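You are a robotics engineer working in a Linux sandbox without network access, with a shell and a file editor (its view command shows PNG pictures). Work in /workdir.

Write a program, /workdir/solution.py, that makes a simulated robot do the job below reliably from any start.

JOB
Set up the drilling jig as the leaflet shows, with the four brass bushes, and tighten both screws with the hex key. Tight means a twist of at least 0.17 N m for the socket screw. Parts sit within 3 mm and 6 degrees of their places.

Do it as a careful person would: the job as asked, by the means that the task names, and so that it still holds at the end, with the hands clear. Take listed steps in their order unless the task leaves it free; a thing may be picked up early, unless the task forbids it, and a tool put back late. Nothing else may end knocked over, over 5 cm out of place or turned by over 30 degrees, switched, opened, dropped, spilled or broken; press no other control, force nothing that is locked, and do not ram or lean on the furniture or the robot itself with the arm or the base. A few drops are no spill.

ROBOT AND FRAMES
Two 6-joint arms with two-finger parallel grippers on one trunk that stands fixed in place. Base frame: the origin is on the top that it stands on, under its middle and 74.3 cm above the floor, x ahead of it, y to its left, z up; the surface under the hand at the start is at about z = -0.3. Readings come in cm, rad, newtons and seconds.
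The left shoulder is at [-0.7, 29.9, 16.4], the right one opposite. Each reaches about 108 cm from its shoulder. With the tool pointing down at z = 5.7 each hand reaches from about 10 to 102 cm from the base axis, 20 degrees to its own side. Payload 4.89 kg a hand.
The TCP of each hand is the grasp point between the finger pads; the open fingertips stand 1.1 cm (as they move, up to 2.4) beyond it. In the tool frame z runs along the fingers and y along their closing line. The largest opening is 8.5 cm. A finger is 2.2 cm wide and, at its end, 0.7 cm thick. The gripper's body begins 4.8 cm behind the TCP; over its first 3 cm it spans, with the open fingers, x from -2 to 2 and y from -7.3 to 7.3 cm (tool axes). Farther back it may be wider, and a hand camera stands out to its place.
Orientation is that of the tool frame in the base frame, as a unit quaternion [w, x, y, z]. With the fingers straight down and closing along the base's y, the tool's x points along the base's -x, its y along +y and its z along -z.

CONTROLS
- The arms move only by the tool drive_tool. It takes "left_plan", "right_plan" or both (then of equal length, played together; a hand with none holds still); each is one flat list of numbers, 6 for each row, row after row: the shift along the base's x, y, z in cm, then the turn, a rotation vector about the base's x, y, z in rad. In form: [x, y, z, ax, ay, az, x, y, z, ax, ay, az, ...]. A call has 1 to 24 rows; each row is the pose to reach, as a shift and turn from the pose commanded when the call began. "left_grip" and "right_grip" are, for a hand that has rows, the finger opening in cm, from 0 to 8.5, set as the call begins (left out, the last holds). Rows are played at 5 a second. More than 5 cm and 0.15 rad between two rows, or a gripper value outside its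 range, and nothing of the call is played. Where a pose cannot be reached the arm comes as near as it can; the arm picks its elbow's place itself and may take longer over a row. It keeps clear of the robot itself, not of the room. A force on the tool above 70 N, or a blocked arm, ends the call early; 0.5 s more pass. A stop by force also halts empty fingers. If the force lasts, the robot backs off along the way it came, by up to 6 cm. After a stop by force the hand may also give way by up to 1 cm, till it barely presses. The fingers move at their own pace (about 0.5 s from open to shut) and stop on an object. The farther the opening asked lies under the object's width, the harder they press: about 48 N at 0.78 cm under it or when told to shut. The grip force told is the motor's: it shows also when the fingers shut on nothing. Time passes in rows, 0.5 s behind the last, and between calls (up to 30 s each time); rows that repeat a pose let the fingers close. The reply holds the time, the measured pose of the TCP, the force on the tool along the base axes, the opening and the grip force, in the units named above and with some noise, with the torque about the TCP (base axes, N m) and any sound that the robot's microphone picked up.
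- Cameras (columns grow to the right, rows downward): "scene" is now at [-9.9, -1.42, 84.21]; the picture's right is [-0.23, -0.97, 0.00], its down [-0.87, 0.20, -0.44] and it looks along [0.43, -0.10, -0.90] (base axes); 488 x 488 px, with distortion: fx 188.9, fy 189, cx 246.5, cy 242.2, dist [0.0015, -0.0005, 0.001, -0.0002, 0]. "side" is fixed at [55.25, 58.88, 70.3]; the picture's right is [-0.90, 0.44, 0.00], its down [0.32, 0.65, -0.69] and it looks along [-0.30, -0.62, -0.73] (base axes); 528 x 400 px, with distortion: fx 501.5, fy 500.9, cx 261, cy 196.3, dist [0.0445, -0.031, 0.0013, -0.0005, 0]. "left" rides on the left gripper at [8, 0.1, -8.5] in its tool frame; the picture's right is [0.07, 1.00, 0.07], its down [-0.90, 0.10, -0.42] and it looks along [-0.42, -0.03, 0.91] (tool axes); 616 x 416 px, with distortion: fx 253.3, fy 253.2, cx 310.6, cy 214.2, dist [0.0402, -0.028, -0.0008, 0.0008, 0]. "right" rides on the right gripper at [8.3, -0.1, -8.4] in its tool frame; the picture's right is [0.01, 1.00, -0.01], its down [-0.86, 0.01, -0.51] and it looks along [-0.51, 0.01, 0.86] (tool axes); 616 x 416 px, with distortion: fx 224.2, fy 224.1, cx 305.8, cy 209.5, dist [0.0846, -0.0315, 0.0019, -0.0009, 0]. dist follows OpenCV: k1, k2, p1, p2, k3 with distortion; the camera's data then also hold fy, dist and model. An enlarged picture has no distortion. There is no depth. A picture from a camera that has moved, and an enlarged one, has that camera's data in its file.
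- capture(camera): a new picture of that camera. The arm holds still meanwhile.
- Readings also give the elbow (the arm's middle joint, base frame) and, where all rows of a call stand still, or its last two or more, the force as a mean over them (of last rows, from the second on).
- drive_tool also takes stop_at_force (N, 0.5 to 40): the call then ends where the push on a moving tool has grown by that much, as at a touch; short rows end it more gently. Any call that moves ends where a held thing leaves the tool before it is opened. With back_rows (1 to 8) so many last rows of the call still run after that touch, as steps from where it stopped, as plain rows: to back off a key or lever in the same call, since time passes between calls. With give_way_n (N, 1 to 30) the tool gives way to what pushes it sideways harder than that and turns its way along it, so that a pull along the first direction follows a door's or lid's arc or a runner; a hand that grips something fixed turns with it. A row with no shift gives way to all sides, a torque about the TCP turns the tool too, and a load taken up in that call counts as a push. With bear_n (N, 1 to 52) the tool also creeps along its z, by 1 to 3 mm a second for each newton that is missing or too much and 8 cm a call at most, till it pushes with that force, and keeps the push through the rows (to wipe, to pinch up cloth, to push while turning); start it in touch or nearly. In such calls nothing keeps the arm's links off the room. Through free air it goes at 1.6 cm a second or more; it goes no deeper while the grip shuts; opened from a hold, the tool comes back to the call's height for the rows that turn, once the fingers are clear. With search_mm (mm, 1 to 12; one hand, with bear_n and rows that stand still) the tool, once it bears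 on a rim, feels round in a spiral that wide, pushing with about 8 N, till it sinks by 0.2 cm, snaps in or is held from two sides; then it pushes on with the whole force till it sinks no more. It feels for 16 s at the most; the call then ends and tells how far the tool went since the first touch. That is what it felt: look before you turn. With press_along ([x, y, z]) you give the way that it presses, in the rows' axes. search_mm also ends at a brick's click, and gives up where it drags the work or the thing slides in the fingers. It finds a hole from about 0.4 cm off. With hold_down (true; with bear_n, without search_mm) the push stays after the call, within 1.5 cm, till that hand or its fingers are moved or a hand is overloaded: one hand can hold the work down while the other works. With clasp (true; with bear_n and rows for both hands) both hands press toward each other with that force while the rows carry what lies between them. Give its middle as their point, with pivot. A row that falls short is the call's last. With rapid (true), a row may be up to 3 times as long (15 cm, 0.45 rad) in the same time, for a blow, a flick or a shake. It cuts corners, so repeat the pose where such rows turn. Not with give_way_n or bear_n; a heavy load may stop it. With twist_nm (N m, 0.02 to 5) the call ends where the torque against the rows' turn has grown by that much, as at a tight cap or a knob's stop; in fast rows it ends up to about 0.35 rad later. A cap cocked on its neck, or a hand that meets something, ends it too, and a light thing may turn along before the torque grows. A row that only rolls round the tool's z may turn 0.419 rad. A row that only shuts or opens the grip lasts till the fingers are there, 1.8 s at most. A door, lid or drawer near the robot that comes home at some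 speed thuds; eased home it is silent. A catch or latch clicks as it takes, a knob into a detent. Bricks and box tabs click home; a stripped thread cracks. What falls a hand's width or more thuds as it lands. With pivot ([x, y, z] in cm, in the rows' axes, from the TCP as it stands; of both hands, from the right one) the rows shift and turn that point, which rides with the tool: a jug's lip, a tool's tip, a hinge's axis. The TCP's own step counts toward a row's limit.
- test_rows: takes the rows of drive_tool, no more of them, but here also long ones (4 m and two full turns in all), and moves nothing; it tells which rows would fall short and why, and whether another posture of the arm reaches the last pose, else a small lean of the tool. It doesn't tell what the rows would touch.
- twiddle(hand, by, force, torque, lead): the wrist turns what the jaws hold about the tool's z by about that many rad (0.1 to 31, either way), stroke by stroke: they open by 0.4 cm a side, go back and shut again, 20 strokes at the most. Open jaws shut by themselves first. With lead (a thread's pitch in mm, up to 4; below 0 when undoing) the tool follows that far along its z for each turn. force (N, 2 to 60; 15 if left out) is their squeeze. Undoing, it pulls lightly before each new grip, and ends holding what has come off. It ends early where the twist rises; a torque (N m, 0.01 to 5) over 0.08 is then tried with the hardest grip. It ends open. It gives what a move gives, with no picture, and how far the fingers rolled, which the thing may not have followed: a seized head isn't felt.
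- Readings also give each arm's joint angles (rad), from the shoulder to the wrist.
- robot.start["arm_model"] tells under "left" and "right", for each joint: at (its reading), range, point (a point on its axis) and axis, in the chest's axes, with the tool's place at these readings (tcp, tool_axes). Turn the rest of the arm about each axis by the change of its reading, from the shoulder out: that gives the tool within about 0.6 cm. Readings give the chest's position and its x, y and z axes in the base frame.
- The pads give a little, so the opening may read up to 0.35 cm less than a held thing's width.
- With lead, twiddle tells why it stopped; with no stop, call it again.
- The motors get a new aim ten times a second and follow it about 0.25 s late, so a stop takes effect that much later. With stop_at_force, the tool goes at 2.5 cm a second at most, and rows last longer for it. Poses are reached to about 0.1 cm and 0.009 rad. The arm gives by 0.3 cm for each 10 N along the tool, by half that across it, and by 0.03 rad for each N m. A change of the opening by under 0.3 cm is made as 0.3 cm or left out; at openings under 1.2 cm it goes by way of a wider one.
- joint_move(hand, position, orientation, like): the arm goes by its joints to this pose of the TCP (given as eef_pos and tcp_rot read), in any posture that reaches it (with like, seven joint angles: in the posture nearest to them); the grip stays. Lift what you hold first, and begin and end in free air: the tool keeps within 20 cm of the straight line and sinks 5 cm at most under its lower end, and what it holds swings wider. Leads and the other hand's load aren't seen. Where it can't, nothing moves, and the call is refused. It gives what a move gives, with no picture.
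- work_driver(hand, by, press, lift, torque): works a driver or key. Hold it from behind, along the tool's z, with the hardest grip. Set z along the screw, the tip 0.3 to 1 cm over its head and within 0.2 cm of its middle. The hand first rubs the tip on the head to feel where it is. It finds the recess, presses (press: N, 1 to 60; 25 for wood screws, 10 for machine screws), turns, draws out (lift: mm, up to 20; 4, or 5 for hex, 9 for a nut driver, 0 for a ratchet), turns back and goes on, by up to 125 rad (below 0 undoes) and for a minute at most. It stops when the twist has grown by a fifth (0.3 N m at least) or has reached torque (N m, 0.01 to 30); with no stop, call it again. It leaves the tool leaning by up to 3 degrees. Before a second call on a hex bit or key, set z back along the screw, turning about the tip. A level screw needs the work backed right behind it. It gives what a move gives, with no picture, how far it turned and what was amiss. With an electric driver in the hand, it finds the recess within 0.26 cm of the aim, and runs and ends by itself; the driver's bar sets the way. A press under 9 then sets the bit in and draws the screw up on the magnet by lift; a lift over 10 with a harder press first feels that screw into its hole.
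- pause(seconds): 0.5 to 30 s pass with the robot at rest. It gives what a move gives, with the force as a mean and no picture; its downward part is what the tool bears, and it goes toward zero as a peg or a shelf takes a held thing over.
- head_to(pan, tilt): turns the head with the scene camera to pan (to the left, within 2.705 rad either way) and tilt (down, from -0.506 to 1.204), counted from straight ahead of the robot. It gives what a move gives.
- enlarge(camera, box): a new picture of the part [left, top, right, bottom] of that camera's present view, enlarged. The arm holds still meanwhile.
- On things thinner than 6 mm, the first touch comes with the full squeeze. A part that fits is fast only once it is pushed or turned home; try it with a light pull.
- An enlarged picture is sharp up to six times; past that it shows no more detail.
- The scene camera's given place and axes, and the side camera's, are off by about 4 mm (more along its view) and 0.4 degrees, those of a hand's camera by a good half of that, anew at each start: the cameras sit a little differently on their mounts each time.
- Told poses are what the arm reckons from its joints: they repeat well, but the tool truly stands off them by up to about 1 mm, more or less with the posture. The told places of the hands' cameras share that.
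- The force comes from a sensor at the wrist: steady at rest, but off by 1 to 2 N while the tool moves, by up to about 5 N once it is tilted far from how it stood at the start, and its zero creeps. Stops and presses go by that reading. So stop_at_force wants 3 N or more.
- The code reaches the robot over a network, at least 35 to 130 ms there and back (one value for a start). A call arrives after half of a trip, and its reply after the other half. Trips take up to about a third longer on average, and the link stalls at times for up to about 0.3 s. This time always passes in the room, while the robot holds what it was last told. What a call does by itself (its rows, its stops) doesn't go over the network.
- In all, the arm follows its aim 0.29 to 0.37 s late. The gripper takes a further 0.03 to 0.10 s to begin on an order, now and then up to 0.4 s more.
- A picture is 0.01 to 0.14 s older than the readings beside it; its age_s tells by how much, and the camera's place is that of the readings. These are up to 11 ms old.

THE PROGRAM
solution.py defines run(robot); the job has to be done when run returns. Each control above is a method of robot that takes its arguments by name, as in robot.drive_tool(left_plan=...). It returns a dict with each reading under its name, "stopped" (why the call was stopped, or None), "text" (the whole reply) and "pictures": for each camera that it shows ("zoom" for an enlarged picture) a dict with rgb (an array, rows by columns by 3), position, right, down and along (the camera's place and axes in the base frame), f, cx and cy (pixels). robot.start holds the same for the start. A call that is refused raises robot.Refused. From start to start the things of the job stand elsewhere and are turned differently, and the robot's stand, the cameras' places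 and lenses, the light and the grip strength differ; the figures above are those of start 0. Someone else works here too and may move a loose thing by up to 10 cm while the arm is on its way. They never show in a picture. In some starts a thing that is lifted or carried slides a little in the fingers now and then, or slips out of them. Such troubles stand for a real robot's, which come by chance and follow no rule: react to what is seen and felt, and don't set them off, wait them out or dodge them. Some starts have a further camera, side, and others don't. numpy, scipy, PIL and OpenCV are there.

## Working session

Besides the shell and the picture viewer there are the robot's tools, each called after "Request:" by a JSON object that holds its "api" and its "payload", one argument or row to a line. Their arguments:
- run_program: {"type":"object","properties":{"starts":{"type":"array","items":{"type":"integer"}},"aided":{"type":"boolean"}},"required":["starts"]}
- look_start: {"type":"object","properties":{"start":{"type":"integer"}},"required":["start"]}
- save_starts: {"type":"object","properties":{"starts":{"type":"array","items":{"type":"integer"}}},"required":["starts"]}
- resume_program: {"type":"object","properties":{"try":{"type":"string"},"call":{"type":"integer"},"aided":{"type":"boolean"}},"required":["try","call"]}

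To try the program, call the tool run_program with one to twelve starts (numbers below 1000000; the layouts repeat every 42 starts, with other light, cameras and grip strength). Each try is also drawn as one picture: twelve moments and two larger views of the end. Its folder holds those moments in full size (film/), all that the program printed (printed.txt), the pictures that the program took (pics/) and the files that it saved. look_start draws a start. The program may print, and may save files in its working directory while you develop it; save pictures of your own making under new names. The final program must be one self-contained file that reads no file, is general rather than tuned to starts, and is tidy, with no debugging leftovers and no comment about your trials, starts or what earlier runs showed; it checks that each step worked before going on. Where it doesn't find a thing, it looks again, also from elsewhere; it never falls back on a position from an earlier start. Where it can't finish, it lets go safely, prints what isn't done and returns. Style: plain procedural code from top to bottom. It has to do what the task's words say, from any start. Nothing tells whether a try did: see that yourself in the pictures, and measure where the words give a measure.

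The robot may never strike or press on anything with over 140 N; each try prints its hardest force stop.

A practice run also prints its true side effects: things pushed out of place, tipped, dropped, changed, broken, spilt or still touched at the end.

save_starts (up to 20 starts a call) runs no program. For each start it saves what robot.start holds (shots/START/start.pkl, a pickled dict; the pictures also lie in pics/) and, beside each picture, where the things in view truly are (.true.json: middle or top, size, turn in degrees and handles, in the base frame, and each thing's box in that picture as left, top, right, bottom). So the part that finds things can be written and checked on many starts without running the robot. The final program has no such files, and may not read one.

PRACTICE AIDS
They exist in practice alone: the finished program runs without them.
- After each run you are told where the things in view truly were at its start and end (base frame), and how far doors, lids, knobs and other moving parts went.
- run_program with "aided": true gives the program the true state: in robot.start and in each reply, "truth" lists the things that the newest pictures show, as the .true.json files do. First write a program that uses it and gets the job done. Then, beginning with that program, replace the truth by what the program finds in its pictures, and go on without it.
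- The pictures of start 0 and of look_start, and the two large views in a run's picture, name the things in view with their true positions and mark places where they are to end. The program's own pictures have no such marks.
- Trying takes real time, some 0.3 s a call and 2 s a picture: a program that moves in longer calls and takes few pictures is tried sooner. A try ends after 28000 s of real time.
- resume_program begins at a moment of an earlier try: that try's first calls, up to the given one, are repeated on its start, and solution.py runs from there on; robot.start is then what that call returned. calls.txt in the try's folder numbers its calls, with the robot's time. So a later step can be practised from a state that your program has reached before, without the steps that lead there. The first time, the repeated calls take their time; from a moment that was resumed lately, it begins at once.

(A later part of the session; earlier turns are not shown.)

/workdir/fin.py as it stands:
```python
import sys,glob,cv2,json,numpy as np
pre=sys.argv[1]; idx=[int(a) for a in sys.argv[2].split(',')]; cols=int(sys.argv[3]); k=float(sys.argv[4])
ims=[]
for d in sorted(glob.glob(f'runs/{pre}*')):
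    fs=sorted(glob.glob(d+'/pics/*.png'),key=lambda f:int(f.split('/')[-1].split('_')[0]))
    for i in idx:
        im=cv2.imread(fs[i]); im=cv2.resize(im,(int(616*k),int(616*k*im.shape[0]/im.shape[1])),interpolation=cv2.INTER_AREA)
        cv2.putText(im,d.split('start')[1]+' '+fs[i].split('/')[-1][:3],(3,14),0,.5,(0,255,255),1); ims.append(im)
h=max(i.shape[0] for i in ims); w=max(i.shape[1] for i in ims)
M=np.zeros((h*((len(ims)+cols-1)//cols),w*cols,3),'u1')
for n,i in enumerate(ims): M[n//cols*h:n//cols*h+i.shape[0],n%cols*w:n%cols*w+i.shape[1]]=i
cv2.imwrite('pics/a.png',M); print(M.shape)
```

View /workdir/pics/a.png

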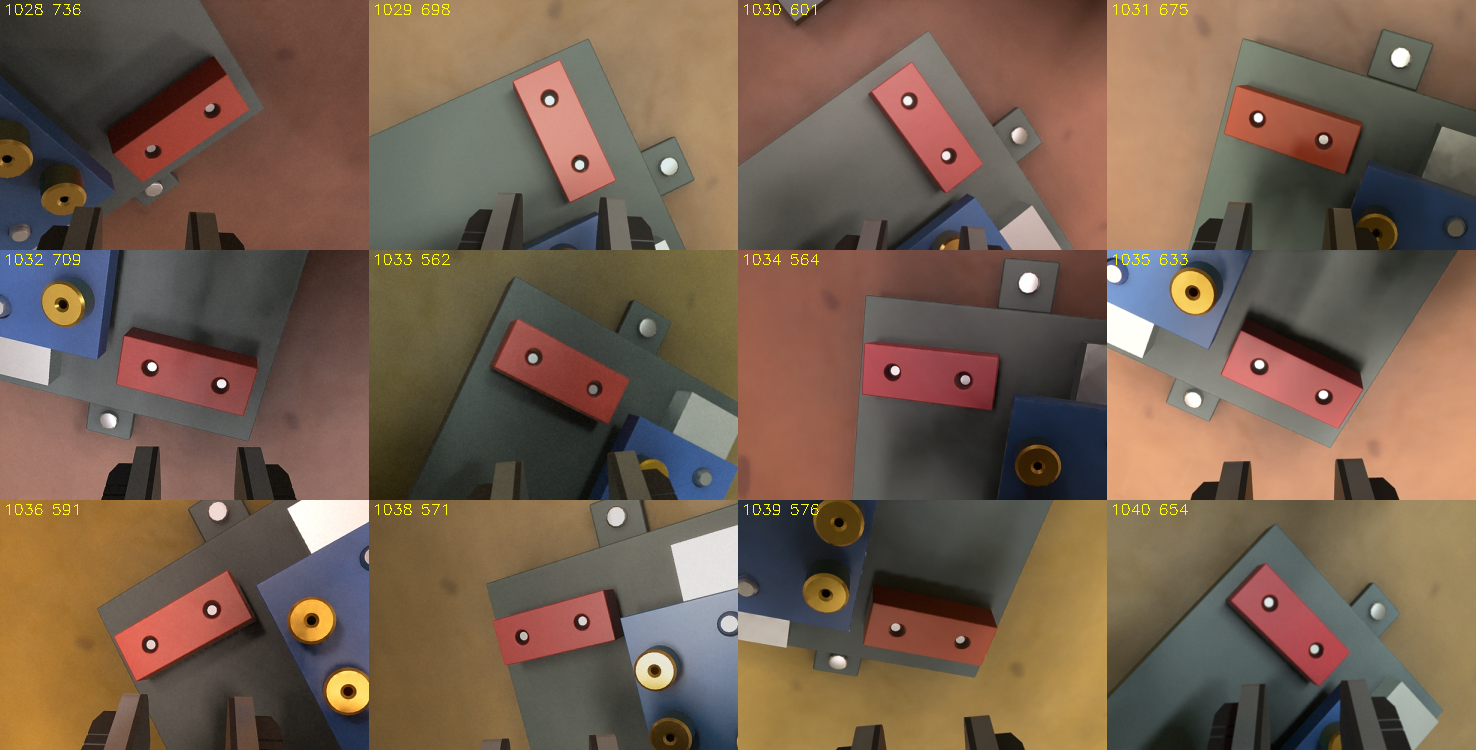

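Request:
{"api": "run_program", "payload": {
  "starts": [42033,42034,42035,42036,42037,42038,42039,42040,42041,42042,42046,42051],
  "aided": false
}}

```text
start 42033: the program ran to its end; ended at 878 s after 529 calls; force stops 0; side effects: none; picture: runs/054_start42033/film.png
truly, at the start (base frame, cm): jig fence middle [32.3, 54.6, 0.5], turned -86.0 degrees; side stop middle [37.9, 23.5, 0.6], turned -173.0 degrees; bush plate middle [17.9, 11.6, 0.4], turned 107.0 degrees; brass bush middle [19.7, -12.9, 3.7], turned 126.0 degrees; brass bush middle [20.0, -16.7, 3.7], turned 52.0 degrees; brass bush middle [20.4, -24.2, 3.7], turned -115.0 degrees; socket screw middle [23.1, 0.0, 0.3], turned 41.0 degrees; socket screw middle [33.2, -35.7, 0.3], turned -160.0 degrees; leaflet middle [55.9, 17.4, 13.1], turned -82.0 degrees; hex key middle [30.8, -15.1, 5.5], turned -87.0 degrees; black bush middle [24.7, -16.4, 3.7], turned -87.0 degrees; black bush middle [24.5, -12.6, 3.7], turned -87.0 degrees; bush holder middle [25.3, -18.3, 1.7], turned -87.0 degrees
truly, at the end (base frame, cm): jig fence middle [35.0, 11.5, 2.2], turned 97.0 degrees; side stop middle [27.1, 18.3, 2.3], turned 96.0 degrees; bush plate middle [33.9, 11.4, 3.4], turned -84.0 degrees; brass bush middle [31.9, 14.0, 4.1], turned 85.0 degrees; brass bush middle [32.6, 8.4, 4.1], turned 39.0 degrees; brass bush middle [32.9, 5.9, 4.1], turned 23.0 degrees; socket screw middle [34.7, 13.6, 2.8], turned 61.0 degrees; socket screw middle [35.2, 9.5, 2.8], turned 99.0 degrees
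Setback: stopped in row 3 (left hand): the held thing left the tool; the commanded pose is now the measured one.
The screw takes a twist of 0.48 N m.
The screw takes a twist of 0.30 N m.
The jig is set up and both screws are tight.

start 42034: the program ran to its end; ended at 2669 s after 1146 calls; force stops 0; side effects: none; picture: runs/054_start42034/film.png
truly, at the start (base frame, cm): jig fence middle [48.7, 38.7, 0.3], turned -70.0 degrees; side stop middle [22.7, 31.6, 0.4], turned -62.0 degrees; bush plate middle [12.9, 13.5, 0.2], turned 108.0 degrees; brass bush middle [26.0, -15.2, 3.8], turned -102.0 degrees; brass bush middle [25.1, -19.3, 3.8], turned 173.0 degrees; brass bush middle [24.2, -23.5, 3.8], turned 78.0 degrees; brass bush middle [23.3, -27.6, 3.8], turned 73.0 degrees; socket screw middle [15.8, -16.3, 0.1], turned 126.0 degrees; socket screw middle [19.0, -37.8, 0.1], turned 120.0 degrees; leaflet middle [55.6, 0.3, 13.2], turned -87.0 degrees; hex key middle [37.2, -20.9, 5.9], turned -102.0 degrees
truly, at the end (base frame, cm): jig fence middle [33.1, 4.1, 2.2], turned 92.0 degrees; side stop middle [24.8, 12.3, 2.3], turned -88.0 degrees; bush plate middle [31.8, 4.1, 3.6], turned -88.0 degrees; brass bush middle [30.0, 7.1, 4.3], turned -90.0 degrees; brass bush middle [30.2, 0.8, 4.3], turned -83.0 degrees; brass bush middle [29.9, 10.0, 4.3], turned -58.0 degrees; brass bush middle [37.8, -14.3, 0.4], turned -95.0 degrees; socket screw middle [33.0, 6.4, 2.8], turned -65.0 degrees; socket screw middle [33.2, 1.8, 2.8], turned 52.0 degrees
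Setback: the key lies askew in the fingers.
The screw takes a twist of 0.30 N m.
The screw takes a twist of 0.48 N m.
Setback: stopped in row 3 (left hand): the held thing left the tool; the commanded pose is now the measured one.
Setback: there is no way to grasp the bush.
Setback: there is no way to grasp the bush.
Setback: there is no way to grasp the bush.
Setback: there is no way to grasp the bush.
Setback: there is no way to grasp the bush.
Setback: there is no way to grasp the bush.
Setback: there is no way to grasp the bush.
Setback: there is no way to grasp the bush.
Setback: there is no way to grasp the bush.
Setback: there is no way to grasp the bush.
Setback: the bush is not where it was seen.
Setback: no bush is to be seen.
Setback: no bush is to be seen.
Setback: no bush is to be seen.
Setback: there is no way to grasp the bush.
Setback: there is no way to grasp the bush.
Setback: there is no way to grasp the bush.
Not done: bushes (there is no way to grasp the bush).

start 42035: the program ran to its end; ended at 944 s after 569 calls; force stops 0; side effects: none; picture: runs/054_start42035/film.png
truly, at the start (base frame, cm): jig fence middle [38.1, 50.2, 0.0], turned 24.0 degrees; side stop middle [41.2, 34.2, 0.1], turned -78.0 degrees; bush plate middle [31.5, 34.1, -0.1], turned 97.0 degrees; brass bush middle [19.7, -17.2, 3.2], turned 77.0 degrees; brass bush middle [19.6, -21.1, 3.2], turned 21.0 degrees; brass bush middle [19.5, -25.0, 3.2], turned -53.0 degrees; brass bush middle [19.4, -28.8, 3.2], turned -37.0 degrees; socket screw middle [28.2, -9.8, -0.2], turned -137.0 degrees; socket screw middle [38.5, -7.6, -0.2], turned 60.0 degrees; leaflet middle [58.6, 6.7, 12.4], turned -84.0 degrees; hex key middle [30.8, -20.3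, 5.1], turned -91.0 degrees; black bush middle [24.5, -17.3, 3.2], turned -91.0 degrees; black bush middle [24.5, -21.2, 3.2], turned -91.0 degrees; bush holder middle [24.9, -23.1, 1.2], turned -91.0 degrees
truly, at the end (base frame, cm): jig fence middle [35.8, 7.3, 1.7], turned -85.0 degrees; side stop middle [27.8, 14.5, 1.8], turned -87.0 degrees; bush plate middle [34.7, 7.2, 3.0], turned -85.0 degrees; brass bush middle [32.8, 10.0, 3.6], turned 172.0 degrees; brass bush middle [33.3, 4.2, 3.6], turned 25.0 degrees; brass bush middle [32.6, 12.6, 3.6], turned -91.0 degrees; brass bush middle [33.5, 1.6, 3.6], turned -119.0 degrees; socket screw middle [35.6, 9.5, 2.3], turned -71.0 degrees; socket screw middle [36.0, 5.2, 2.3], turned 17.0 degrees
Setback: the screw did not come up.
The screw takes a twist of 0.37 N m.
The screw takes a twist of 0.49 N m.
The jig is set up and both screws are tight.

start 42036: the program ran to its end; ended at 882 s after 547 calls; force stops 0; side effects: none; picture: runs/054_start42036/film.png
truly, at the start (base frame, cm): jig fence middle [45.9, 30.8, 0.5], turned -154.0 degrees; side stop middle [20.1, 0.7, 0.5], turned -152.0 degrees; bush plate middle [5.9, 15.9, 0.4], turned 95.0 degrees; brass bush middle [29.7, -22.8, 3.7], turned 131.0 degrees; brass bush middle [31.0, -26.5, 3.7], turned 57.0 degrees; brass bush middle [32.2, -30.1, 3.7], turned -145.0 degrees; brass bush middle [33.5, -33.8, 3.7], turned -99.0 degrees; socket screw middle [18.0, -16.3, 0.3], turned 5.0 degrees; hex key middle [41.2, -21.9, 5.6], turned -71.0 degrees; leaflet middle [59.4, -2.6, 12.5], turned -87.0 degrees; black bush middle [35.5, -24.9, 3.7], turned -71.0 degrees; bush holder middle [36.6, -26.6, 1.7], turned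 -71.0 degrees; black bush middle [34.3, -21.2, 3.7], turned -71.0 degrees
truly, at the end (base frame, cm): jig fence middle [37.0, -4.6, 2.2], turned 91.0 degrees; side stop middle [29.6, 3.0, 2.3], turned -89.0 degrees; bush plate middle [35.9, -4.6, 3.4], turned -89.0 degrees; brass bush middle [34.2, -1.8, 4.1], turned -83.0 degrees; brass bush middle [34.2, -7.5, 4.1], turned 40.0 degrees; brass bush middle [34.2, 0.9, 4.1], turned 122.0 degrees; brass bush middle [34.3, -10.1, 4.1], turned 168.0 degrees; socket screw middle [37.0, -6.7, 2.8], turned 70.0 degrees; socket screw middle [37.0, -2.5, 2.8], turned -119.0 degrees
The screw takes a twist of 0.40 N m.
The screw takes a twist of 0.38 N m.
The jig is set up and both screws are tight.

start 42037: the program ran to its end; ended at 432 s after 308 calls; force stops 0; side effects: none; picture: runs/054_start42037/film.png
truly, at the start (base frame, cm): jig fence middle [22.5, -20.0, 0.3], turned -151.0 degrees; side stop middle [36.0, -49.9, 0.4], turned 41.0 degrees; bush plate middle [3.6, -20.4, 0.2], turned -75.0 degrees; brass bush middle [3.4, -82.1, 3.5], turned 85.0 degrees; brass bush middle [3.2, -85.9, 3.5], turned 117.0 degrees; brass bush middle [3.0, -89.7, 3.5], turned -95.0 degrees; brass bush middle [2.8, -93.5, 3.5], turned -31.0 degrees; socket screw middle [27.8, -75.7, 0.1], turned -32.0 degrees; hex key middle [14.2, -85.5, 5.4], turned -93.0 degrees; leaflet middle [59.4, 7.9, 12.9], turned -95.0 degrees; black bush middle [8.2, -82.3, 3.5], turned -93.0 degrees; cabinet leg middle [33.8, 2.2, 5.7], turned -95.0 degrees; black bush middle [8.0, -86.1, 3.5], turned -93.0 degrees; bush holder middle [8.3, -88.1, 1.5], turned -93.0 degrees; cabinet leg middle [34.6, 11.8, 5.7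], turned -95.0 degrees; leaflet middle [51.6, -53.5, 12.9], turned -99.0 degrees
truly, at the end (base frame, cm): jig fence middle [27.7, -58.7, 2.0], turned 85.0 degrees; side stop middle [36.0, -49.9, 0.4], turned 41.0 degrees; bush plate middle [3.6, -20.4, 0.2], turned -75.0 degrees; brass bush middle [3.4, -82.1, 3.5], turned 85.0 degrees; brass bush middle [3.2, -85.9, 3.5], turned 117.0 degrees; brass bush middle [3.0, -89.7, 3.5], turned -95.0 degrees; brass bush middle [2.8, -93.5, 3.5], turned -31.0 degrees; socket screw middle [27.8, -75.7, 0.1], turned -32.0 degrees
Setback: the stop is not where it was seen.
Setback: the stop is not where it was seen.
Setback: the stop is not where it was seen.
Setback: the stop is not where it was seen.
Setback: the stop is not where it was seen.
Setback: the stop is not where it was seen.
Setback: the stop is not where it was seen.
Setback: the stop is not where it was seen.
Setback: the stop is not where it was seen.
Setback: the stop is not where it was seen.
Setback: the stop is not where it was seen.
Setback: the stop is not where it was seen.
Setback: the stop is not where it was seen.
Setback: the stop is not where it was seen.
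Setback: the stop is not where it was seen.
Setback: the stop is not where it was seen.
Setback: the stop is not where it was seen.
Setback: the stop is not where it was seen.
Not done: stop, plate, screws, tightening, key back in its holder, bushes (the stop is not where it was seen).

start 42038: the program ran to its end; ended at 1067 s after 630 calls; force stops 0; side effects: none; picture: runs/054_start42038/film.png
truly, at the start (base frame, cm): jig fence middle [36.7, 26.8, 0.6], turned -79.0 degrees; side stop middle [12.4, 12.0, 0.7], turned -15.0 degrees; bush plate middle [24.4, 33.0, 0.5], turned 78.0 degrees; brass bush middle [8.2, -11.1, 3.8], turned -137.0 degrees; brass bush middle [7.6, -14.9, 3.8], turned 150.0 degrees; brass bush middle [7.0, -18.6, 3.8], turned 92.0 degrees; brass bush middle [6.5, -22.4, 3.8], turned -55.0 degrees; socket screw middle [23.7, -42.2, 0.4], turned 154.0 degrees; socket screw middle [39.0, -5.6, 0.4], turned 85.0 degrees; leaflet middle [55.4, 6.5, 13.2], turned -94.0 degrees; hex key middle [18.6, -15.6, 5.7], turned -99.0 degrees; cabinet leg middle [39.4, 63.0, 5.8], turned -97.0 degrees; leaflet middle [65.3, 67.7, 13.2], turned -97.0 degrees
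truly, at the end (base frame, cm): jig fence middle [31.2, 2.3, 2.3], turned -97.0 degrees; side stop middle [25.0, 10.7, 2.4], turned -97.0 degrees; bush plate middle [30.1, 2.4, 3.6], turned -97.0 degrees; brass bush middle [28.8, 5.4, 4.2], turned -152.0 degrees; brass bush middle [28.1, -0.2, 4.2], turned -175.0 degrees; brass bush middle [29.1, 8.0, 4.2], turned 139.0 degrees; brass bush middle [27.8, -2.8, 4.2], turned 172.0 degrees; socket screw middle [31.5, 4.3, 2.9], turned 24.0 degrees; socket screw middle [31.0, 0.2, 2.9], turned 8.0 degrees
The screw takes a twist of 0.32 N m.
The screw takes a twist of 0.42 N m.
The jig is set up and both screws are tight.

start 42039: the program ran to its end; ended at 1203 s after 710 calls; force stops 0; side effects: none; picture: runs/054_start42039/film.png
truly, at the start (base frame, cm): jig fence middle [31.7, 28.9, -0.1], turned -113.0 degrees; side stop middle [16.1, -4.7, -0.1], turned 151.0 degrees; bush plate middle [33.8, 14.6, -0.2], turned -159.0 degrees; brass bush middle [28.8, -22.4, 3.0], turned 154.0 degrees; brass bush middle [28.5, -26.1, 3.0], turned -97.0 degrees; brass bush middle [28.1, -29.7, 3.0], turned -149.0 degrees; brass bush middle [27.7, -33.4, 3.0], turned 146.0 degrees; socket screw middle [21.6, -42.6, -0.3], turned -167.0 degrees; hex key middle [39.1, -26.2, 4.8], turned -96.0 degrees; leaflet middle [56.9, -15.5, 13.3], turned -98.0 degrees; black bush middle [33.1, -26.5, 3.0], turned -96.0 degrees; bush holder middle [33.3, -28.4, 1.1], turned -96.0 degrees; black bush middle [33.5, -22.9, 3.0], turned -96.0 degrees
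truly, at the end (base frame, cm): jig fence middle [34.1, -5.5, 1.5], turned 86.0 degrees; side stop middle [27.7, 2.4, 1.6], turned 85.0 degrees; bush plate middle [33.0, -5.4, 2.7], turned -95.0 degrees; brass bush middle [31.7, -2.6, 3.3], turned -158.0 degrees; brass bush middle [31.3, -8.0, 3.3], turned -21.0 degrees; brass bush middle [31.9, 0.0, 3.3], turned 34.0 degrees; brass bush middle [31.0, -10.4, 3.3], turned -107.0 degrees; socket screw middle [33.9, -7.5, 2.1], turned -40.0 degrees; socket screw middle [34.3, -3.5, 2.1], turned 100.0 degrees
Setback: the fingers missed the fence.
Setback: stopped in row 9 (right hand): the held thing left the tool; the commanded pose is now the measured one.
Setback: stopped in row 15 (right hand): the held thing left the tool; the commanded pose is now the measured one.
Setback: left hand would fall short: row 2, 3 (row 2: the arm would meet the robot's body; short by 0.9 cm and 0.0 rad; no clear posture reaches the last pose from here; it does with the tool turned by [-0.227, -0.14, 0.0] rad about the base axes).
Setback: left hand would fall short: row 3 (row 3: the arm would meet the robot's body; short by 1.4 cm and 0.0 rad; no clear posture reaches the last pose from here; it does with the tool turned by [-0.14, 0.227, 0.0] rad about the base axes).
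The screw takes a twist of 0.34 N m.
The screw takes a twist of 0.43 N m.
The jig is set up and both screws are tight.

start 42040: the program ran to its end; ended at 988 s after 569 calls; force stops 0; side effects: none; picture: runs/054_start42040/film.png
truly, at the start (base frame, cm): jig fence middle [23.8, 32.7, 0.3], turned -179.0 degrees; side stop middle [13.6, 3.2, 0.4], turned 131.0 degrees; bush plate middle [43.8, 23.0, 0.2], turned -110.0 degrees; brass bush middle [28.0, -32.2, 3.6], turned -93.0 degrees; brass bush middle [28.4, -36.1, 3.6], turned -12.0 degrees; brass bush middle [28.7, -39.9, 3.6], turned -79.0 degrees; brass bush middle [29.1, -43.8, 3.6], turned 65.0 degrees; socket screw middle [37.9, -20.5, 0.1], turned -21.0 degrees; hex key middle [39.4, -34.0, 5.5], turned -84.0 degrees; leaflet middle [58.3, -9.5, 12.7], turned -88.0 degrees; black bush middle [32.8, -31.7, 3.6], turned -84.0 degrees; black bush middle [33.2, -35.6, 3.6], turned -84.0 degrees; bush holder middle [33.9, -37.5, 1.6], turned -84.0 degrees
truly, at the end (base frame, cm): jig fence middle [35.5, -6.9, 2.1], turned 86.0 degrees; side stop middle [28.8, 1.3, 2.2], turned -94.0 degrees; bush plate middle [34.4, -6.9, 3.3], turned -94.0 degrees; brass bush middle [32.9, -3.9, 4.0], turned -103.0 degrees; brass bush middle [32.5, -9.6, 4.0], turned 84.0 degrees; brass bush middle [33.1, -1.2, 4.0], turned 137.0 degrees; brass bush middle [32.4, -12.3, 4.0], turned 116.0 degrees; socket screw middle [35.4, -9.1, 2.6], turned -135.0 degrees
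The screw takes a twist of 0.53 N m.
The screw takes a twist of 0.47 N m.
The jig is set up and both screws are tight.

start 42041: the program ran to its end; ended at 982 s after 598 calls; force stops 0; side effects: none; picture: runs/054_start42041/film.png
truly, at the start (base frame, cm): jig fence middle [26.7, 40.9, 0.1], turned 124.0 degrees; side stop middle [40.6, 24.4, 0.3], turned 73.0 degrees; bush plate middle [47.7, 38.3, 0.0], turned -54.0 degrees; brass bush middle [24.5, -19.9, 3.7], turned 48.0 degrees; brass bush middle [24.2, -24.1, 3.7], turned -81.0 degrees; brass bush middle [23.8, -28.3, 3.7], turned 163.0 degrees; brass bush middle [23.5, -32.5, 3.7], turned -130.0 degrees; socket screw middle [16.3, -18.4, 0.0], turned 70.0 degrees; socket screw middle [38.8, -40.4, 0.0], turned 138.0 degrees; hex key middle [36.3, -24.0, 5.7], turned -95.0 degrees; leaflet middle [55.2, -5.4, 13.1], turned -91.0 degrees; black bush middle [29.4, -24.5, 3.7], turned -95.0 degrees; black bush middle [29.8, -20.4, 3.7], turned -95.0 degrees; bush holder middle [29.8, -26.7, 1.5], turned -95.0 degrees
truly, at the end (base frame, cm): jig fence middle [38.1, 3.5, 2.0], turned -96.0 degrees; side stop middle [31.2, 12.7, 2.1], turned -97.0 degrees; bush plate middle [36.9, 3.7, 3.4], turned -96.0 degrees; brass bush middle [35.5, 6.9, 4.1], turned -43.0 degrees; brass bush middle [34.8, 0.7, 4.1], turned -82.0 degrees; brass bush middle [35.7, 9.7, 4.1], turned -20.0 degrees; brass bush middle [34.5, -2.1, 4.1], turned -147.0 degrees; socket screw middle [38.4, 5.8, 2.7], turned -25.0 degrees; socket screw middle [37.9, 1.2, 2.7], turned 45.0 degrees
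Setback: the plate did not come up.
The screw takes a twist of 0.52 N m.
The screw takes a twist of 0.60 N m.
The jig is set up and both screws are tight.

start 42042: the program ran to its end; ended at 977 s after 603 calls; force stops 0; side effects: none; picture: runs/054_start42042/film.png
truly, at the start (base frame, cm): jig fence middle [24.1, 11.6, 0.4], turned -176.0 degrees; side stop middle [18.5, -8.2, 0.5], turned -136.0 degrees; bush plate middle [44.1, 23.1, 0.3], turned -39.0 degrees; brass bush middle [21.9, -27.9, 3.8], turned -165.0 degrees; brass bush middle [21.8, -31.8, 3.8], turned -159.0 degrees; brass bush middle [21.8, -35.8, 3.8], turned -128.0 degrees; brass bush middle [21.7, -39.8, 3.8], turned 151.0 degrees; socket screw middle [24.4, -51.5, 0.2], turned -113.0 degrees; socket screw middle [10.4, -21.5, 0.2], turned -173.0 degrees; leaflet middle [54.2, -19.0, 12.4], turned -81.0 degrees; hex key middle [33.2, -31.0, 5.7], turned -91.0 degrees; black bush middle [26.8, -31.9, 3.8], turned -91.0 degrees; bush holder middle [27.2, -33.9, 1.7], turned -91.0 degrees; black bush middle [26.8, -27.9, 3.8], turned -91.0 degrees
truly, at the end (base frame, cm): jig fence middle [33.6, -10.0, 2.2], turned -93.0 degrees; side stop middle [26.6, -1.6, 2.3], turned -93.0 degrees; bush plate middle [32.3, -10.0, 3.5], turned -93.0 degrees; brass bush middle [30.9, -7.0, 4.1], turned 102.0 degrees; brass bush middle [30.5, -12.8, 4.1], turned -118.0 degrees; brass bush middle [31.0, -4.3, 4.1], turned -102.0 degrees; brass bush middle [30.4, -15.5, 4.1], turned -121.0 degrees; socket screw middle [33.7, -7.8, 2.8], turned -82.0 degrees; socket screw middle [33.4, -12.2, 2.8], turned -162.0 degrees
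Setback: the fingers missed the stop.
The screw takes a twist of 0.47 N m.
The screw takes a twist of 0.48 N m.
The jig is set up and both screws are tight.

start 42046: the program ran to its end; ended at 1058 s after 612 calls; force stops 0; side effects: none; picture: runs/054_start42046/film.png
truly, at the start (base frame, cm): jig fence middle [22.1, 45.3, 0.6], turned -97.0 degrees; side stop middle [30.5, 44.0, 0.6], turned 140.0 degrees; bush plate middle [36.1, 21.7, 0.5], turned 152.0 degrees; brass bush middle [20.8, -21.0, 3.7], turned 18.0 degrees; brass bush middle [20.6, -24.7, 3.7], turned -100.0 degrees; brass bush middle [20.4, -28.5, 3.7], turned -178.0 degrees; brass bush middle [20.1, -32.3, 3.7], turned 180.0 degrees; socket screw middle [12.5, -20.0, 0.4], turned -179.0 degrees; socket screw middle [28.7, -14.8, 0.4], turned -67.0 degrees; hex key middle [31.5, -24.5, 5.5], turned -93.0 degrees; leaflet middle [48.9, -7.6, 12.3], turned -101.0 degrees; black bush middle [25.3, -25.0, 3.7], turned -93.0 degrees; black bush middle [25.5, -21.3, 3.7], turned -93.0 degrees; bush holder middle [25.6, -26.9, 1.8], turned -93.0 degrees
truly, at the end (base frame, cm): jig fence middle [29.7, -1.1, 2.3], turned -93.0 degrees; side stop middle [23.0, 6.9, 2.3], turned 87.0 degrees; bush plate middle [28.6, -1.0, 3.5], turned -93.0 degrees; brass bush middle [27.2, 1.9, 4.1], turned 152.0 degrees; brass bush middle [26.9, -3.7, 4.1], turned -175.0 degrees; brass bush middle [27.3, 4.5, 4.1], turned 4.0 degrees; brass bush middle [26.7, -6.2, 4.1], turned -164.0 degrees; socket screw middle [29.6, -3.1, 2.8], turned -72.0 degrees; socket screw middle [29.8, 1.0, 2.8], turned 14.0 degrees
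Setback: right hand would fall short: row 15 (row 15: the arm would meet the robot's body; short by 0.6 cm and 0.0 rad; no clear posture reaches the last pose from here; it does with the tool turned by [0.209, 0.157, 0.052] rad about the base axes).
Setback: right hand would fall short: row 14 (row 14: the arm would meet the robot's body; short by 0.6 cm and 0.0 rad; no clear posture reaches the last pose from here; it does with the tool turned by [0.209, 0.157, 0.035] rad about the base axes).
Setback: the fingers met something beside the fence.
Setback: stopped in row 6 (right hand): the held thing left the tool; the commanded pose is now the measured one.
Setback: the plate did not come up.
The screw takes a twist of 0.41 N m.
The screw takes a twist of 0.52 N m.
The jig is set up and both screws are tight.

start 42051: the program ran to its end; ended at 1069 s after 624 calls; force stops 0; side effects: none; picture: runs/054_start42051/film.png
truly, at the start (base frame, cm): jig fence middle [47.7, 45.4, 0.1], turned 75.0 degrees; side stop middle [20.7, 37.8, 0.2], turned -167.0 degrees; bush plate middle [27.9, 40.5, 0.0], turned -79.0 degrees; brass bush middle [26.1, -4.6, 3.4], turned 120.0 degrees; brass bush middle [24.8, -8.4, 3.4], turned 58.0 degrees; brass bush middle [23.5, -12.2, 3.4], turned -47.0 degrees; brass bush middle [22.1, -16.1, 3.4], turned -89.0 degrees; socket screw middle [13.0, -11.0, -0.1], turned -176.0 degrees; socket screw middle [25.2, -32.8, -0.1], turned 165.0 degrees; hex key middle [36.1, -11.2, 5.4], turned -109.0 degrees; leaflet middle [50.6, 8.2, 13.1], turned -85.0 degrees; black bush middle [30.9, -6.2, 3.4], turned -109.0 degrees; black bush middle [29.6, -10.0, 3.4], turned -109.0 degrees; bush holder middle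 [29.4, -12.1, 1.4], turned -109.0 degrees
truly, at the end (base frame, cm): jig fence middle [33.7, 10.9, 1.9], turned -86.0 degrees; side stop middle [25.4, 18.4, 2.0], turned -85.0 degrees; bush plate middle [32.4, 10.8, 3.2], turned -86.0 degrees; brass bush middle [30.5, 13.7, 3.9], turned -83.0 degrees; brass bush middle [30.9, 7.7, 3.9], turned 80.0 degrees; brass bush middle [30.3, 16.4, 3.9], turned -9.0 degrees; brass bush middle [31.1, 5.0, 3.9], turned -157.0 degrees; socket screw middle [33.5, 13.1, 2.5], turned 126.0 degrees; socket screw middle [33.8, 8.7, 2.5], turned -175.0 degrees
The screw takes a twist of 0.49 N m.
The screw takes a twist of 0.46 N m.
The jig is set up and both screws are tight.
```

```bash
cd /workdir && cp solution.py backup/solution_054.py; cat src/g_looking.py | sed -n 1,260p
```

```text
# ---------------------------------------------------------------- looking

def scene_view(world, picture):
    robot = MAST + FEET + [solid for arm in world.arms for solid in arm_solids(arm.hand, arm.q)]
    return new_view(picture, screens=robot)


def sharp_picture(world, wide):
    """The middle of the table as one picture, put together from enlarged parts of the scene camera's view."""
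    lens, size = wide.lens, np.array(wide.rgb.shape[1::-1])
    corners = np.clip(project(lens, wide.T, world.middle + [(x, y, 0) for x in (-32, 30) for y in (-58, 58)]), 0, size)
    tile = size * max(int(np.ceil(size[0] / 6)), int(lens["f"] * size[0] / 1000)) // size[0]
    count = np.minimum(np.ceil(np.ptp(corners, axis=0) / tile - 0.3), size // tile).astype(int)
    first = np.clip((corners.min(0) + corners.max(0) - count * tile) / 2, 0, size - count * tile).astype(int)
    whole = None
    for index in map(np.array, np.ndindex(*count)):
        part = world.robot.enlarge(camera="scene", box=np.r_[first + tile * index, first + tile * (index + 1)].tolist())["pictures"]["zoom"]
        height, width, _ = part["rgb"].shape
        whole = whole or dict(part, rgb=np.tile(part["rgb"], (count[1], count[0], 1)))
        (left, top), k = index * (width, height), whole["f"] / part["f"]
        warp = np.array([[k, 0, whole["cx"] - left - k * part["cx"]], [0, k, whole["cy"] - top - k * part["cy"]]])
        whole["rgb"][top:top + height, left:left + width] = cv2.warpAffine(part["rgb"], warp, (width, height), borderMode=cv2.BORDER_REPLICATE)
    return whole


def hand_view(world, arm, centre=None, radius=99):
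    """A picture from a hand's camera, enlarged round the given place."""
    size = np.array(arm.lens["rgb"].shape[1::-1])
    camera = arm.T @ arm.camera
    share = 1 if centre is None else max(2 * radius * arm.lens["f"] / max(apply(inv(camera), centre)[2], 5) / size[1], 1 / 5)
    if share > 0.9:
        picture = world.robot.capture(camera=arm.hand)["pictures"][arm.hand]
    else:
        corner = np.clip(project(arm.lens, camera, centre) - share * size / 2, 0, (1 - share) * size)
        picture = world.robot.enlarge(camera=arm.hand, box=np.r_[corner, corner + share * size].astype(int).tolist())["pictures"]["zoom"]
    return new_view(picture, arm.mount, finger_solids(arm) + MAST + FEET + BASE_PLATES)


def viewpoints(world, arm, targets, span, lean=0.5):
    """Clear postures in which the hand's camera faces a target from about the given distance, and its poses there."""
    turns = Rotation.from_euler("zxy", world.random.uniform(-1, 1, (len(targets), 3)) * [np.pi, lean, lean] + [0, 0, np.pi])
    poses = np.tile(np.eye(4), (len(targets), 1, 1))
    poses[:, :3, :3] = turns.as_matrix()
    poses[:, :3, 3] = targets - turns.apply(apply(arm.camera, np.outer(span * world.random.uniform(1, 1.3, len(targets)), (0, -0.1, 1))))
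    q = joints_for(arm.hand, poses)
    clear = clearance(world, arm, q, tool_balls(arm)) > 3
    return q[clear], poses[clear] @ arm.camera


def good_viewpoints(world, arm, thing, span):
    q, cameras = viewpoints(world, arm, np.tile(thing.T[:3, 3], (500, 1)), span)
    points = thing_balls(thing)[:, :3]
    points = points[::len(points) // 20 + 1] + 0.7 * UP
    screens = solids_around(world, thing) + MAST + FEET
    screens = [solid for solid in screens if distance(solid, thing.T[:3, 3]) < span]
    shown = np.array([1 - hidden(points, camera[:3, 3], screens).mean() for camera in cameras[:120]])
    if thing.kind == "screw" and not thing.seat:
        shown *= norm(np.cross(unit(cameras[:120, :3, 3] - thing.T[:3, 3]), thing.T[:3, 2]), axis=1) ** 3
    good = np.flatnonzero(shown > max(0.8 * shown.max(initial=0), 0.3))
    return q[good], cameras[good]


def calibrate(world, arm):
    """Finds how the hand's camera sits on its mount by looking at one large thing from near and far and all sides.

    The first time, this also gives the size of the parts, the height of the table and the scene camera's error.
    """
    large = [thing for thing in world.things if thing.kind in ("jig", "plate", "fence", "holder")]
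    for thing in sorted(large, key=lambda thing: (not (thing.kind == "plate" and thing.seat), thing is not world.jig)):
        stations = [good_viewpoints(world, arm, thing, span) for span in (32, 16)]
        if min(len(q) for q, _ in stations) >= 8:
            break
    else:
        raise Trouble(f"the {arm.hand} hand reaches nothing to check its camera on")
    first = not any(other.calibrated for other in world.arms)
    screens, views = solids_around(world, thing), []
    arm.mount = np.eye(4)
    for q, cameras in stations * 4:
        change = norm(cameras[:, None, :3, :3] - [view.T[:3, :3] for view in views or [arm]], axis=(2, 3))
        travel(world, arm, q[np.argmax(change.min(1) - 3 * np.maximum(change[:, -1] - 1.3, 0))])
        views.append(hand_view(world, arm, thing.T[:3, 3], 12))
        if len(views) == 1:
            model = resting(thing.kind, world.scale, thing.T[2, 3] - RESTS[thing.kind][0][0] * world.scale)
            found = max(fit(thing, views, [0.5, 0.5, 0.05, 0, 0, 0.03], screens, reach=0.5),
                        *matches(model, views[0], thing.T[:3, 3], (11, 11), screens, size_play=0.03), key=merit)
            found.scale = world.scale
        found = fit(found, views, [0.5, 0.5, 0.4 if first else 0.05, 0, 0, 0.03], screens, reach=0.5, size_play=0.02 * first, mount_play=1)
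        arm.mount = arm.mount @ found.mount
        for view in views:
            view.T = view.T @ found.mount
            view.eye = view.T[:3, 3]
    log("   cal", brief(found), "%.4f" % found.scale, step_between(np.eye(4), arm.mount) * [1, 1, 1, 57, 57, 57])
    if found.match < 0.5:
        raise Trouble(f"the {arm.hand} camera's pictures don't agree")
    if first:
        floor = found.T[2, 3] - RESTS[thing.kind][0][0] * found.scale
        error = pose(np.r_[(found.T - thing.T)[:2, 3] * (thing is world.jig), floor - world.floor])
        for other in world.things:
            other.T, other.scale = error @ other.T, other.scale if other.kind == "leaflet" else found.scale
        world.scale, world.floor = found.scale, floor
    thing.T, arm.calibrated = found.T, True


def make_ready(world, arm):
    park(world, *(other for other in world.arms if other is not arm))
    world.arms.sort(key=lambda other: other is not arm)
    if not arm.calibrated:
        calibrate(world, arm)


def look_at(world, thing, span=20):
    """Brings a hand's camera to where it sees the thing well, and tells which arm that is."""
    for arm in world.arms:
        q, _ = good_viewpoints(world, arm, thing, span)
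        if len(q) >= 3:
            make_ready(world, arm)
            travel(world, arm, q[np.argmin(norm((q - arm.q) * JOINT_LEVERS, axis=1))])
            return arm
    forget(world, thing)
    raise Trouble(f"no hand can look at the {thing.kind}")


def move_thing(world, thing, T):
    thing.T = T
    for other in world.things:
        if other.seat and other.seat.support is thing and thing.kind == "holder":
            other.T = seat_pose(other.seat)


def add_thing(world, thing):
    world.things.append(thing)
    world.room[2:] = [solid for solid in world.room[2:] if distance(solid, thing.T[:3, 3]) > -1 or solid.half[:2].max() > extent(thing) + 2]
    if thing.kind == "holder" and not any(other.kind == "key" for other in world.things):
        world.things.append(seated("key", *seats_on(thing, "key")))
    return thing


def forget(world, thing):
    if thing in world.things:
        world.last_seen[thing.kind] = thing.T[:3, 3]
    world.things = [other for other in world.things if other is not thing and not (other.seat and other.seat.support is thing)]


def refresh(world, view, things):
    """Checks in a picture that loose things are still where they were, and follows those that have been moved."""
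    for thing in things:
        found = fit(thing, [view], [0.3, 0.3, 0.03, 0, 0, 0.05], solids_around(world, thing), reach=0.25)
        if found.seen < 0.45 or norm(thing.T[:3, 3] - view.eye) > 38:
            continue
        if evidence(found, view) < CERTAIN:
            found = next(iter(credible([found] + find(world, thing.kind, view, thing.T[:3, 3], (12, 12), [thing])[:1], view)), None)
        if found:
            twin = SHAPES[thing.kind].turns == 2 and found.T[:3, 0] @ thing.T[:3, 0] < 0
            move_thing(world, thing, found.T @ spin(np.pi * twin))
            thing.seat = found.seat
        else:
            forget(world, thing)


def loose_things(world, *kinds):
    held = [arm.held for arm in world.arms]
    return [t for t in world.things if t.kind not in ("jig", "leaflet") and not t.seat and t not in held and (not kinds or t.kind in kinds)]


def examine(world, thing):
    """Makes sure from close by what a thing is and how it lies."""
    view = hand_view(world, look_at(world, thing, 14 + extent(thing)), thing.T[:3, 3], extent(thing) + 2)
    least = CERTAIN if thing.kind == "screw" else CERTAIN / 2
    unmoved = fit(thing, [view], [0.3, 0.3, 0.03, 0, 0, 0.05], solids_around(world, thing), reach=0.25)
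    for found in credible([unmoved] + find(world, thing.kind, view, thing.T[:3, 3], (3, 3), [thing]), view):
        if found.seat or evidence(found, view) > least:
            move_thing(world, thing, found.T)
            thing.seat = found.seat
            return thing
    forget(world, thing)
    raise Trouble(f"the {thing.kind} is not where it was seen")


def search_by_hand(world, kind, looks):
    """Goes over the table with the hands' cameras, first where the scene camera can't see."""
    cells = grid_over(world.middle, (34, 66), 2).reshape(-1, 3) + (world.floor + 0.5) * UP
    screens = solids_around(world) + MAST + FEET + world.room
    cells = cells[np.min([distance(solid, cells) for solid in screens], 0) > 0.6]
    behind_leaflet = hidden(cells, world.overview.eye, [s for t in world.things if t.kind == "leaflet" for s in solids_of(t)])
    unseen = ~in_sight(world.overview, cells, solids_around(world) + BASE_PLATES, 1.5) & ~behind_leaflet
    doubt = np.where(unseen, 1, 0.06) * np.exp(-(norm(cells - world.jig.T[:3, 3], axis=1) / 55) ** 4)
    if kind in world.last_seen:
        doubt += 5 * np.exp(-(norm((cells - world.last_seen.pop(kind))[:, :2], axis=1) / 12) ** 2)
    for _ in range(looks):
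        options = []
        for rank, arm in enumerate(world.arms):
            q, cameras = viewpoints(world, arm, world.random.choice(cells, 200, p=doubt / doubt.sum()), 30)
            for posture, camera in zip(q[:25], cameras):
                pixels = project(arm.lens, camera, cells)
                shown = np.all(np.abs(pixels - (arm.lens["cx"], arm.lens["cy"] - 0.1 * arm.lens["f"])) < np.array([0.55, 0.33]) * arm.lens["f"], 1)
                shown[shown] = ~hidden(cells[shown], camera[:3, 3], screens, 0.5) & (norm(cells[shown] - camera[:3, 3], axis=1) < 45)
                options.append((doubt[shown].sum() / (1 + rank), arm, posture, shown))
        _, arm, posture, shown = max(options, key=lambda option: option[0])
        make_ready(world, arm)
        try:
            travel(world, arm, posture)
        except Trouble:
            continue
        view = hand_view(world, arm, apply(arm.T @ arm.camera, (0, -3, 30)), 14 if kind in ("screw", "bush", "stop") else 99)
        guesses = []
        for rough in find(world, kind, view, cells[shown].mean(0), (26, 26))[:3]:
            enlarged = hand_view(world, arm, rough.T[:3, 3], extent(rough) + 2)
            guesses += credible(find(world, kind, enlarged, rough.T[:3, 3], (3, 3)), enlarged, CERTAIN / 3)[:1]
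        for guess in guesses:
            with contextlib.suppress(Trouble):
                return examine(world, guess)
        doubt[shown] *= 0.1
    raise Trouble(f"no {kind} is to be seen")


def survey(world):
    """Finds the leaflets, the jig, the loose things and the walls with the scene camera."""
    at_start = scene_view(world, world.robot.start["pictures"]["scene"])
    for arm in world.arms:
        fold_up(world, arm)
    wide = scene_view(world, world.robot.capture(camera="scene")["pictures"]["scene"])
    world.middle = np.array([28, wide.eye[1] - wide.T[1, 2] * wide.eye[2] / wide.T[2, 2], 0])
    boards = [board for scale in np.arange(0.98, 1.15, 0.03) for board in
              matches(resting("leaflet", scale, world.floor), wide, world.middle + (28, 25, 0), (25, 85), [], 6, 0.03, np.arange(-2.2, -0.9, 0.06))]
    world.things = apart([board for board in sorted(boards, key=merit, reverse=True) if merit(board) > 0.7], 30)
    world.overview = scene_view(world, sharp_picture(world, wide))
    world.jig = max((jig for scale in (0.945, 1, 1.055) for jig in
                     matches(resting("jig", scale, world.floor), world.overview, world.middle, (24, 48), solids_around(world), 4, 0.03)), key=merit)
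    if evidence(world.jig, world.overview) < 0:
        raise Trouble("the jig is not to be seen")
    world.scale = world.jig.scale
    world.things.append(world.jig)
    for kind in ("holder", "plate", "fence", "stop"):
        for thing in (find_on_table(world, kind, world.overview, world.middle, (32, 64))
                      or find_on_table(world, kind, at_start, world.middle, (32, 64)))[:1]:
            add_thing(world, thing)
    world.room = [table_edge(world, [wide, at_start], heading) for heading in (0, np.pi / 2)]
    world.room += clutter(world, wide)
    world.things += find_on_table(world, "screw", world.overview, world.middle, (32, 64), least=CERTAIN / 1.5)[:2]
```

```bash
cd /workdir && python3 fin.py 054_start42037 -1,-2,-3,-4,-5,-6,-7,-8 4 0.6; tail -30 runs/054_start42037/calls.txt | tr '\n' ';'
```

```text
(500, 1476, 3)
279 390.4 s capture;280 392.6 s drive_tool;281 392.9 s test_rows;282 395.0 s drive_tool;283 395.1 s enlarge;284 395.4 s enlarge;285 395.8 s test_rows;286 397.7 s drive_tool;287 397.8 s enlarge;288 401.6 s drive_tool;289 401.7 s test_rows;290 404.3 s drive_tool;291 404.4 s capture;292 406.7 s drive_tool;293 406.9 s test_rows;294 410.5 s drive_tool;295 410.6 s enlarge;296 410.9 s enlarge;297 411.3 s test_rows;298 413.0 s drive_tool;299 413.1 s enlarge;300 415.4 s drive_tool;301 415.6 s test_rows;302 419.5 s drive_tool;303 419.6 s capture;304 421.8 s drive_tool;305 422.2 s test_rows;306 427.7 s drive_tool;307 427.8 s test_rows;308 432.0 s drive_tool;
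```

View /workdir/pics/a.png

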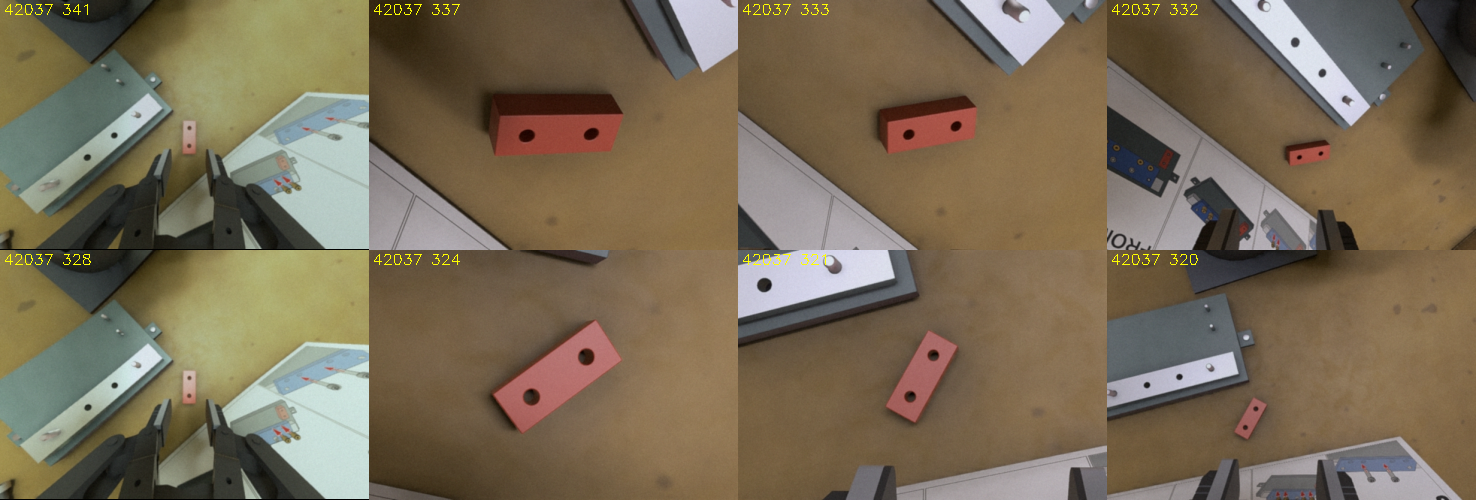

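```bash
cd /workdir && sed -n '/^def right_colour/,/^def find_in_seat/p' src/e_finding.py | head -120; grep -n "misses" src/*.py; grep -n "^def \|^CERTAIN" src/e_finding.py src/c_vision.py
```

```text
def right_colour(thing, view):
    if thing.kind == "screw":
        return stands_out(thing, view)
    inside = thing_balls(thing)
    inside = inside[inside[:, 3] == inside[0, 3], :3]
    points = np.vstack([inside + 0.55 * side + 0.6 * UP for side in (X, -X, Y, -Y)])
    shown = in_sight(view, points, thing.screens, 0.5)
    red, green, blue = np.median(sample(view.tone, project(view.lens, view.T, points[shown | ~shown.any()])), 0)
    glares = max(red, green) > np.log(225)
    return {"plate": blue - red > 0.12, "stop": red - green > 0.22, "fence": abs(red - blue) < 0.35,
            "key": green - blue > (0.05 if red > np.log(280) else 0.35),
            "bush": glares or (red - blue > 0.38 and green - blue > 0.21)}.get(thing.kind, True)


def evidence(thing, view):
    """How well a picture bears a thing out: above 0 it is credible, above CERTAIN beyond doubt."""
    coloured = right_colour(thing, view)
    if thing.kind == "screw" and not thing.seat:
        model = new_thing("screw", pose(-thing.T[:3, 3] * (1, 1, 0)) @ thing.T, thing.scale)
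        blob = likely_blobs(model, view, thing.T[:3, 3], (0, 0), thing.screens, 1, [0])[0][0]
        return (merit(thing) + blob + 0.2 * coloured + 0.4 * threaded(thing, view) - 0.75) / 2
    return merit(thing) - {"screw": 0.4, "key": 0.45, "bush": 0.55, "holder": 0.55}.get(thing.kind, 0.6) - (not coloured)


def credible(things, view, least=0.0):
    """The things that a picture bears out, the likeliest first."""
    rated = [(evidence(thing, view), thing) for thing in things if thing.T[0, 3] > TABLE_BACK]
    return [thing for rate, thing in sorted(rated, key=lambda pair: -pair[0] - 0.15 * bool(pair[1].seat)) if rate > least]


def reversed_thing(thing):
    return new_thing(thing.kind, stepped(thing.T, np.r_[0 * UP, np.pi * UP]), thing.scale)


def matches(model, view, centre, half, screens, count=4, size_play=0.0, yaws=None):
    """The poses at which a resting model fits a picture, the best first."""
    shape = SHAPES[model.kind]
    if yaws is None:
        yaws = np.arange(0, 2 * np.pi, min(2 * shape.step / max(solid.half.max() for solid in shape.solids), 0.2))
    found = [fit(new_thing(model.kind, T, model.scale), [view], [0.5, 0.5, 0.05, 0, 0, 0.08], screens, reach=1.5 * shape.step, size_play=size_play)
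             for T in likely_places(model, view, centre, half, screens, count, yaws)]
    return sorted(found, key=merit, reverse=True)


def resting(kind, scale, level, way=0):
    height, turn = RESTS[kind][way]
    return new_thing(kind, pose((level + height * scale) * UP, turn), scale)


def apart(things, spacing):
    """Keeps, of things that lie closer together than the spacing, only the first."""
    kept = []
    for thing in things:
        if all(norm(thing.T[:3, 3] - other.T[:3, 3]) > spacing for other in kept):
            kept.append(thing)
    return kept


def seated(kind, seat):
    thing = new_thing(kind, seat_pose(seat), seat.support.scale)
    thing.seat = seat
    return thing


def fit_freely(world, thing, view, screens):
    """Fits a thing that may lean on something; a fit that would sink into the table leaves it where it was."""
    found = thing
    for reach in (0.9, 0.4):
        found = fit(found, [view], [0.5, 0.5, 0.8, 0.15, 0.15, 0.1], screens, reach=reach)
    sunk = resting(thing.kind, thing.scale, world.floor).T[2, 3] - found.T[2, 3]
    if sunk > 0 and norm(found.T[:2, 3] - thing.T[:2, 3]) > 0.4:
        return thing
    if sunk > 0:
        found.T = thing.T
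    return found


def find_on_table(world, kind, view, centre, half, spare=(), least=0.0):
    """Things of this kind that lie on the table as usual within the given part of a picture, the likeliest first."""
    model, screens = resting(kind, world.scale, world.floor), solids_around(world, *spare) + world.room * (kind == "screw")
    found = matches(model, view, centre, half, screens, (8 if kind == "holder" else 4) * (2 if max(half) > 30 else 1))
    if kind == "screw":
        blobs = [new_thing(kind, T, world.scale) for _, T in likely_blobs(model, view, centre, half, screens, 8, np.arange(32) * np.pi / 16)]
        found += [fit(guess, [view], [0.3, 0.3, 0.05, 0, 0, 0.08], screens, reach=0.25) for guess in blobs + list(map(reversed_thing, blobs))]
    found = credible(found, view, least)
    if kind == "holder":
        found.sort(key=lambda holder: not right_colour(seated("key", *seats_on(holder, "key")), view))
    return apart(found, 2.5)


def find_in_seat(world, kind, view, seat, spare=()):
src/h_grasps.py:115:            costs += sum(2.5 * np.exp(-norm(poses[:, :3, 3] - miss, axis=1) / 2) for miss in world.misses)
src/i_handling.py:100:    world.misses.append(tool[:3, 3])
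src/i_handling.py:124:    world.misses.clear()
src/i_handling.py:225:    world.misses.append(tool[:3, 3])
src/z_run.py:146:    """Turns a screw till it takes the twist. Where the driver routine misses the socket, plain strokes get a turn."""
src/z_run.py:190:    world = SimpleNamespace(robot=robot, arms=arms, things=[], room=[], floor=-0.4, scale=1.0, last_seen={}, misses=[],
src/e_finding.py:8:CERTAIN = 0.2
src/e_finding.py:12:def merit(thing):
src/e_finding.py:16:def blueness(view, points):
src/e_finding.py:21:def stands_out(screw, view):
src/e_finding.py:39:def threaded(screw, view):
src/e_finding.py:51:def right_colour(thing, view):
src/e_finding.py:65:def evidence(thing, view):
src/e_finding.py:75:def credible(things, view, least=0.0):
src/e_finding.py:81:def reversed_thing(thing):
src/e_finding.py:85:def matches(model, view, centre, half, screens, count=4, size_play=0.0, yaws=None):
src/e_finding.py:95:def resting(kind, scale, level, way=0):
src/e_finding.py:100:def apart(things, spacing):
src/e_finding.py:109:def seated(kind, seat):
src/e_finding.py:115:def fit_freely(world, thing, view, screens):
src/e_finding.py:128:def find_on_table(world, kind, view, centre, half, spare=(), least=0.0):
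src/e_finding.py:141:def find_in_seat(world, kind, view, seat, spare=()):
src/e_finding.py:153:def find(world, kind, view, centre, half, spare=()):
src/e_finding.py:173:def table_edge(world, views, heading):
src/e_finding.py:194:def clutter(world, view):
src/c_vision.py:3:def camera_pose(picture):
src/c_vision.py:9:def new_view(picture, correction=np.eye(4), screens=()):
src/c_vision.py:19:def project(lens, T, points):
src/c_vision.py:31:def sample(image, pixels):
src/c_vision.py:36:def in_frame(lens, pixels):
src/c_vision.py:40:def in_sight(view, points, screens=(), grow=0.0):
src/c_vision.py:44:def pixel_size(view, point):
src/c_vision.py:48:def nearest_edges(view, pixels, normals, reach):
src/c_vision.py:63:def fit(thing, views, play, screens=(), frame=None, reach=0.35, size_play=0.0, mount_play=0.0):
src/c_vision.py:118:def grid_over(centre, half, step):
src/c_vision.py:123:def likely_places(model, view, centre, half, screens, count, yaws):
src/c_vision.py:172:def likely_blobs(model, view, centre, half, screens, count, yaws):
```

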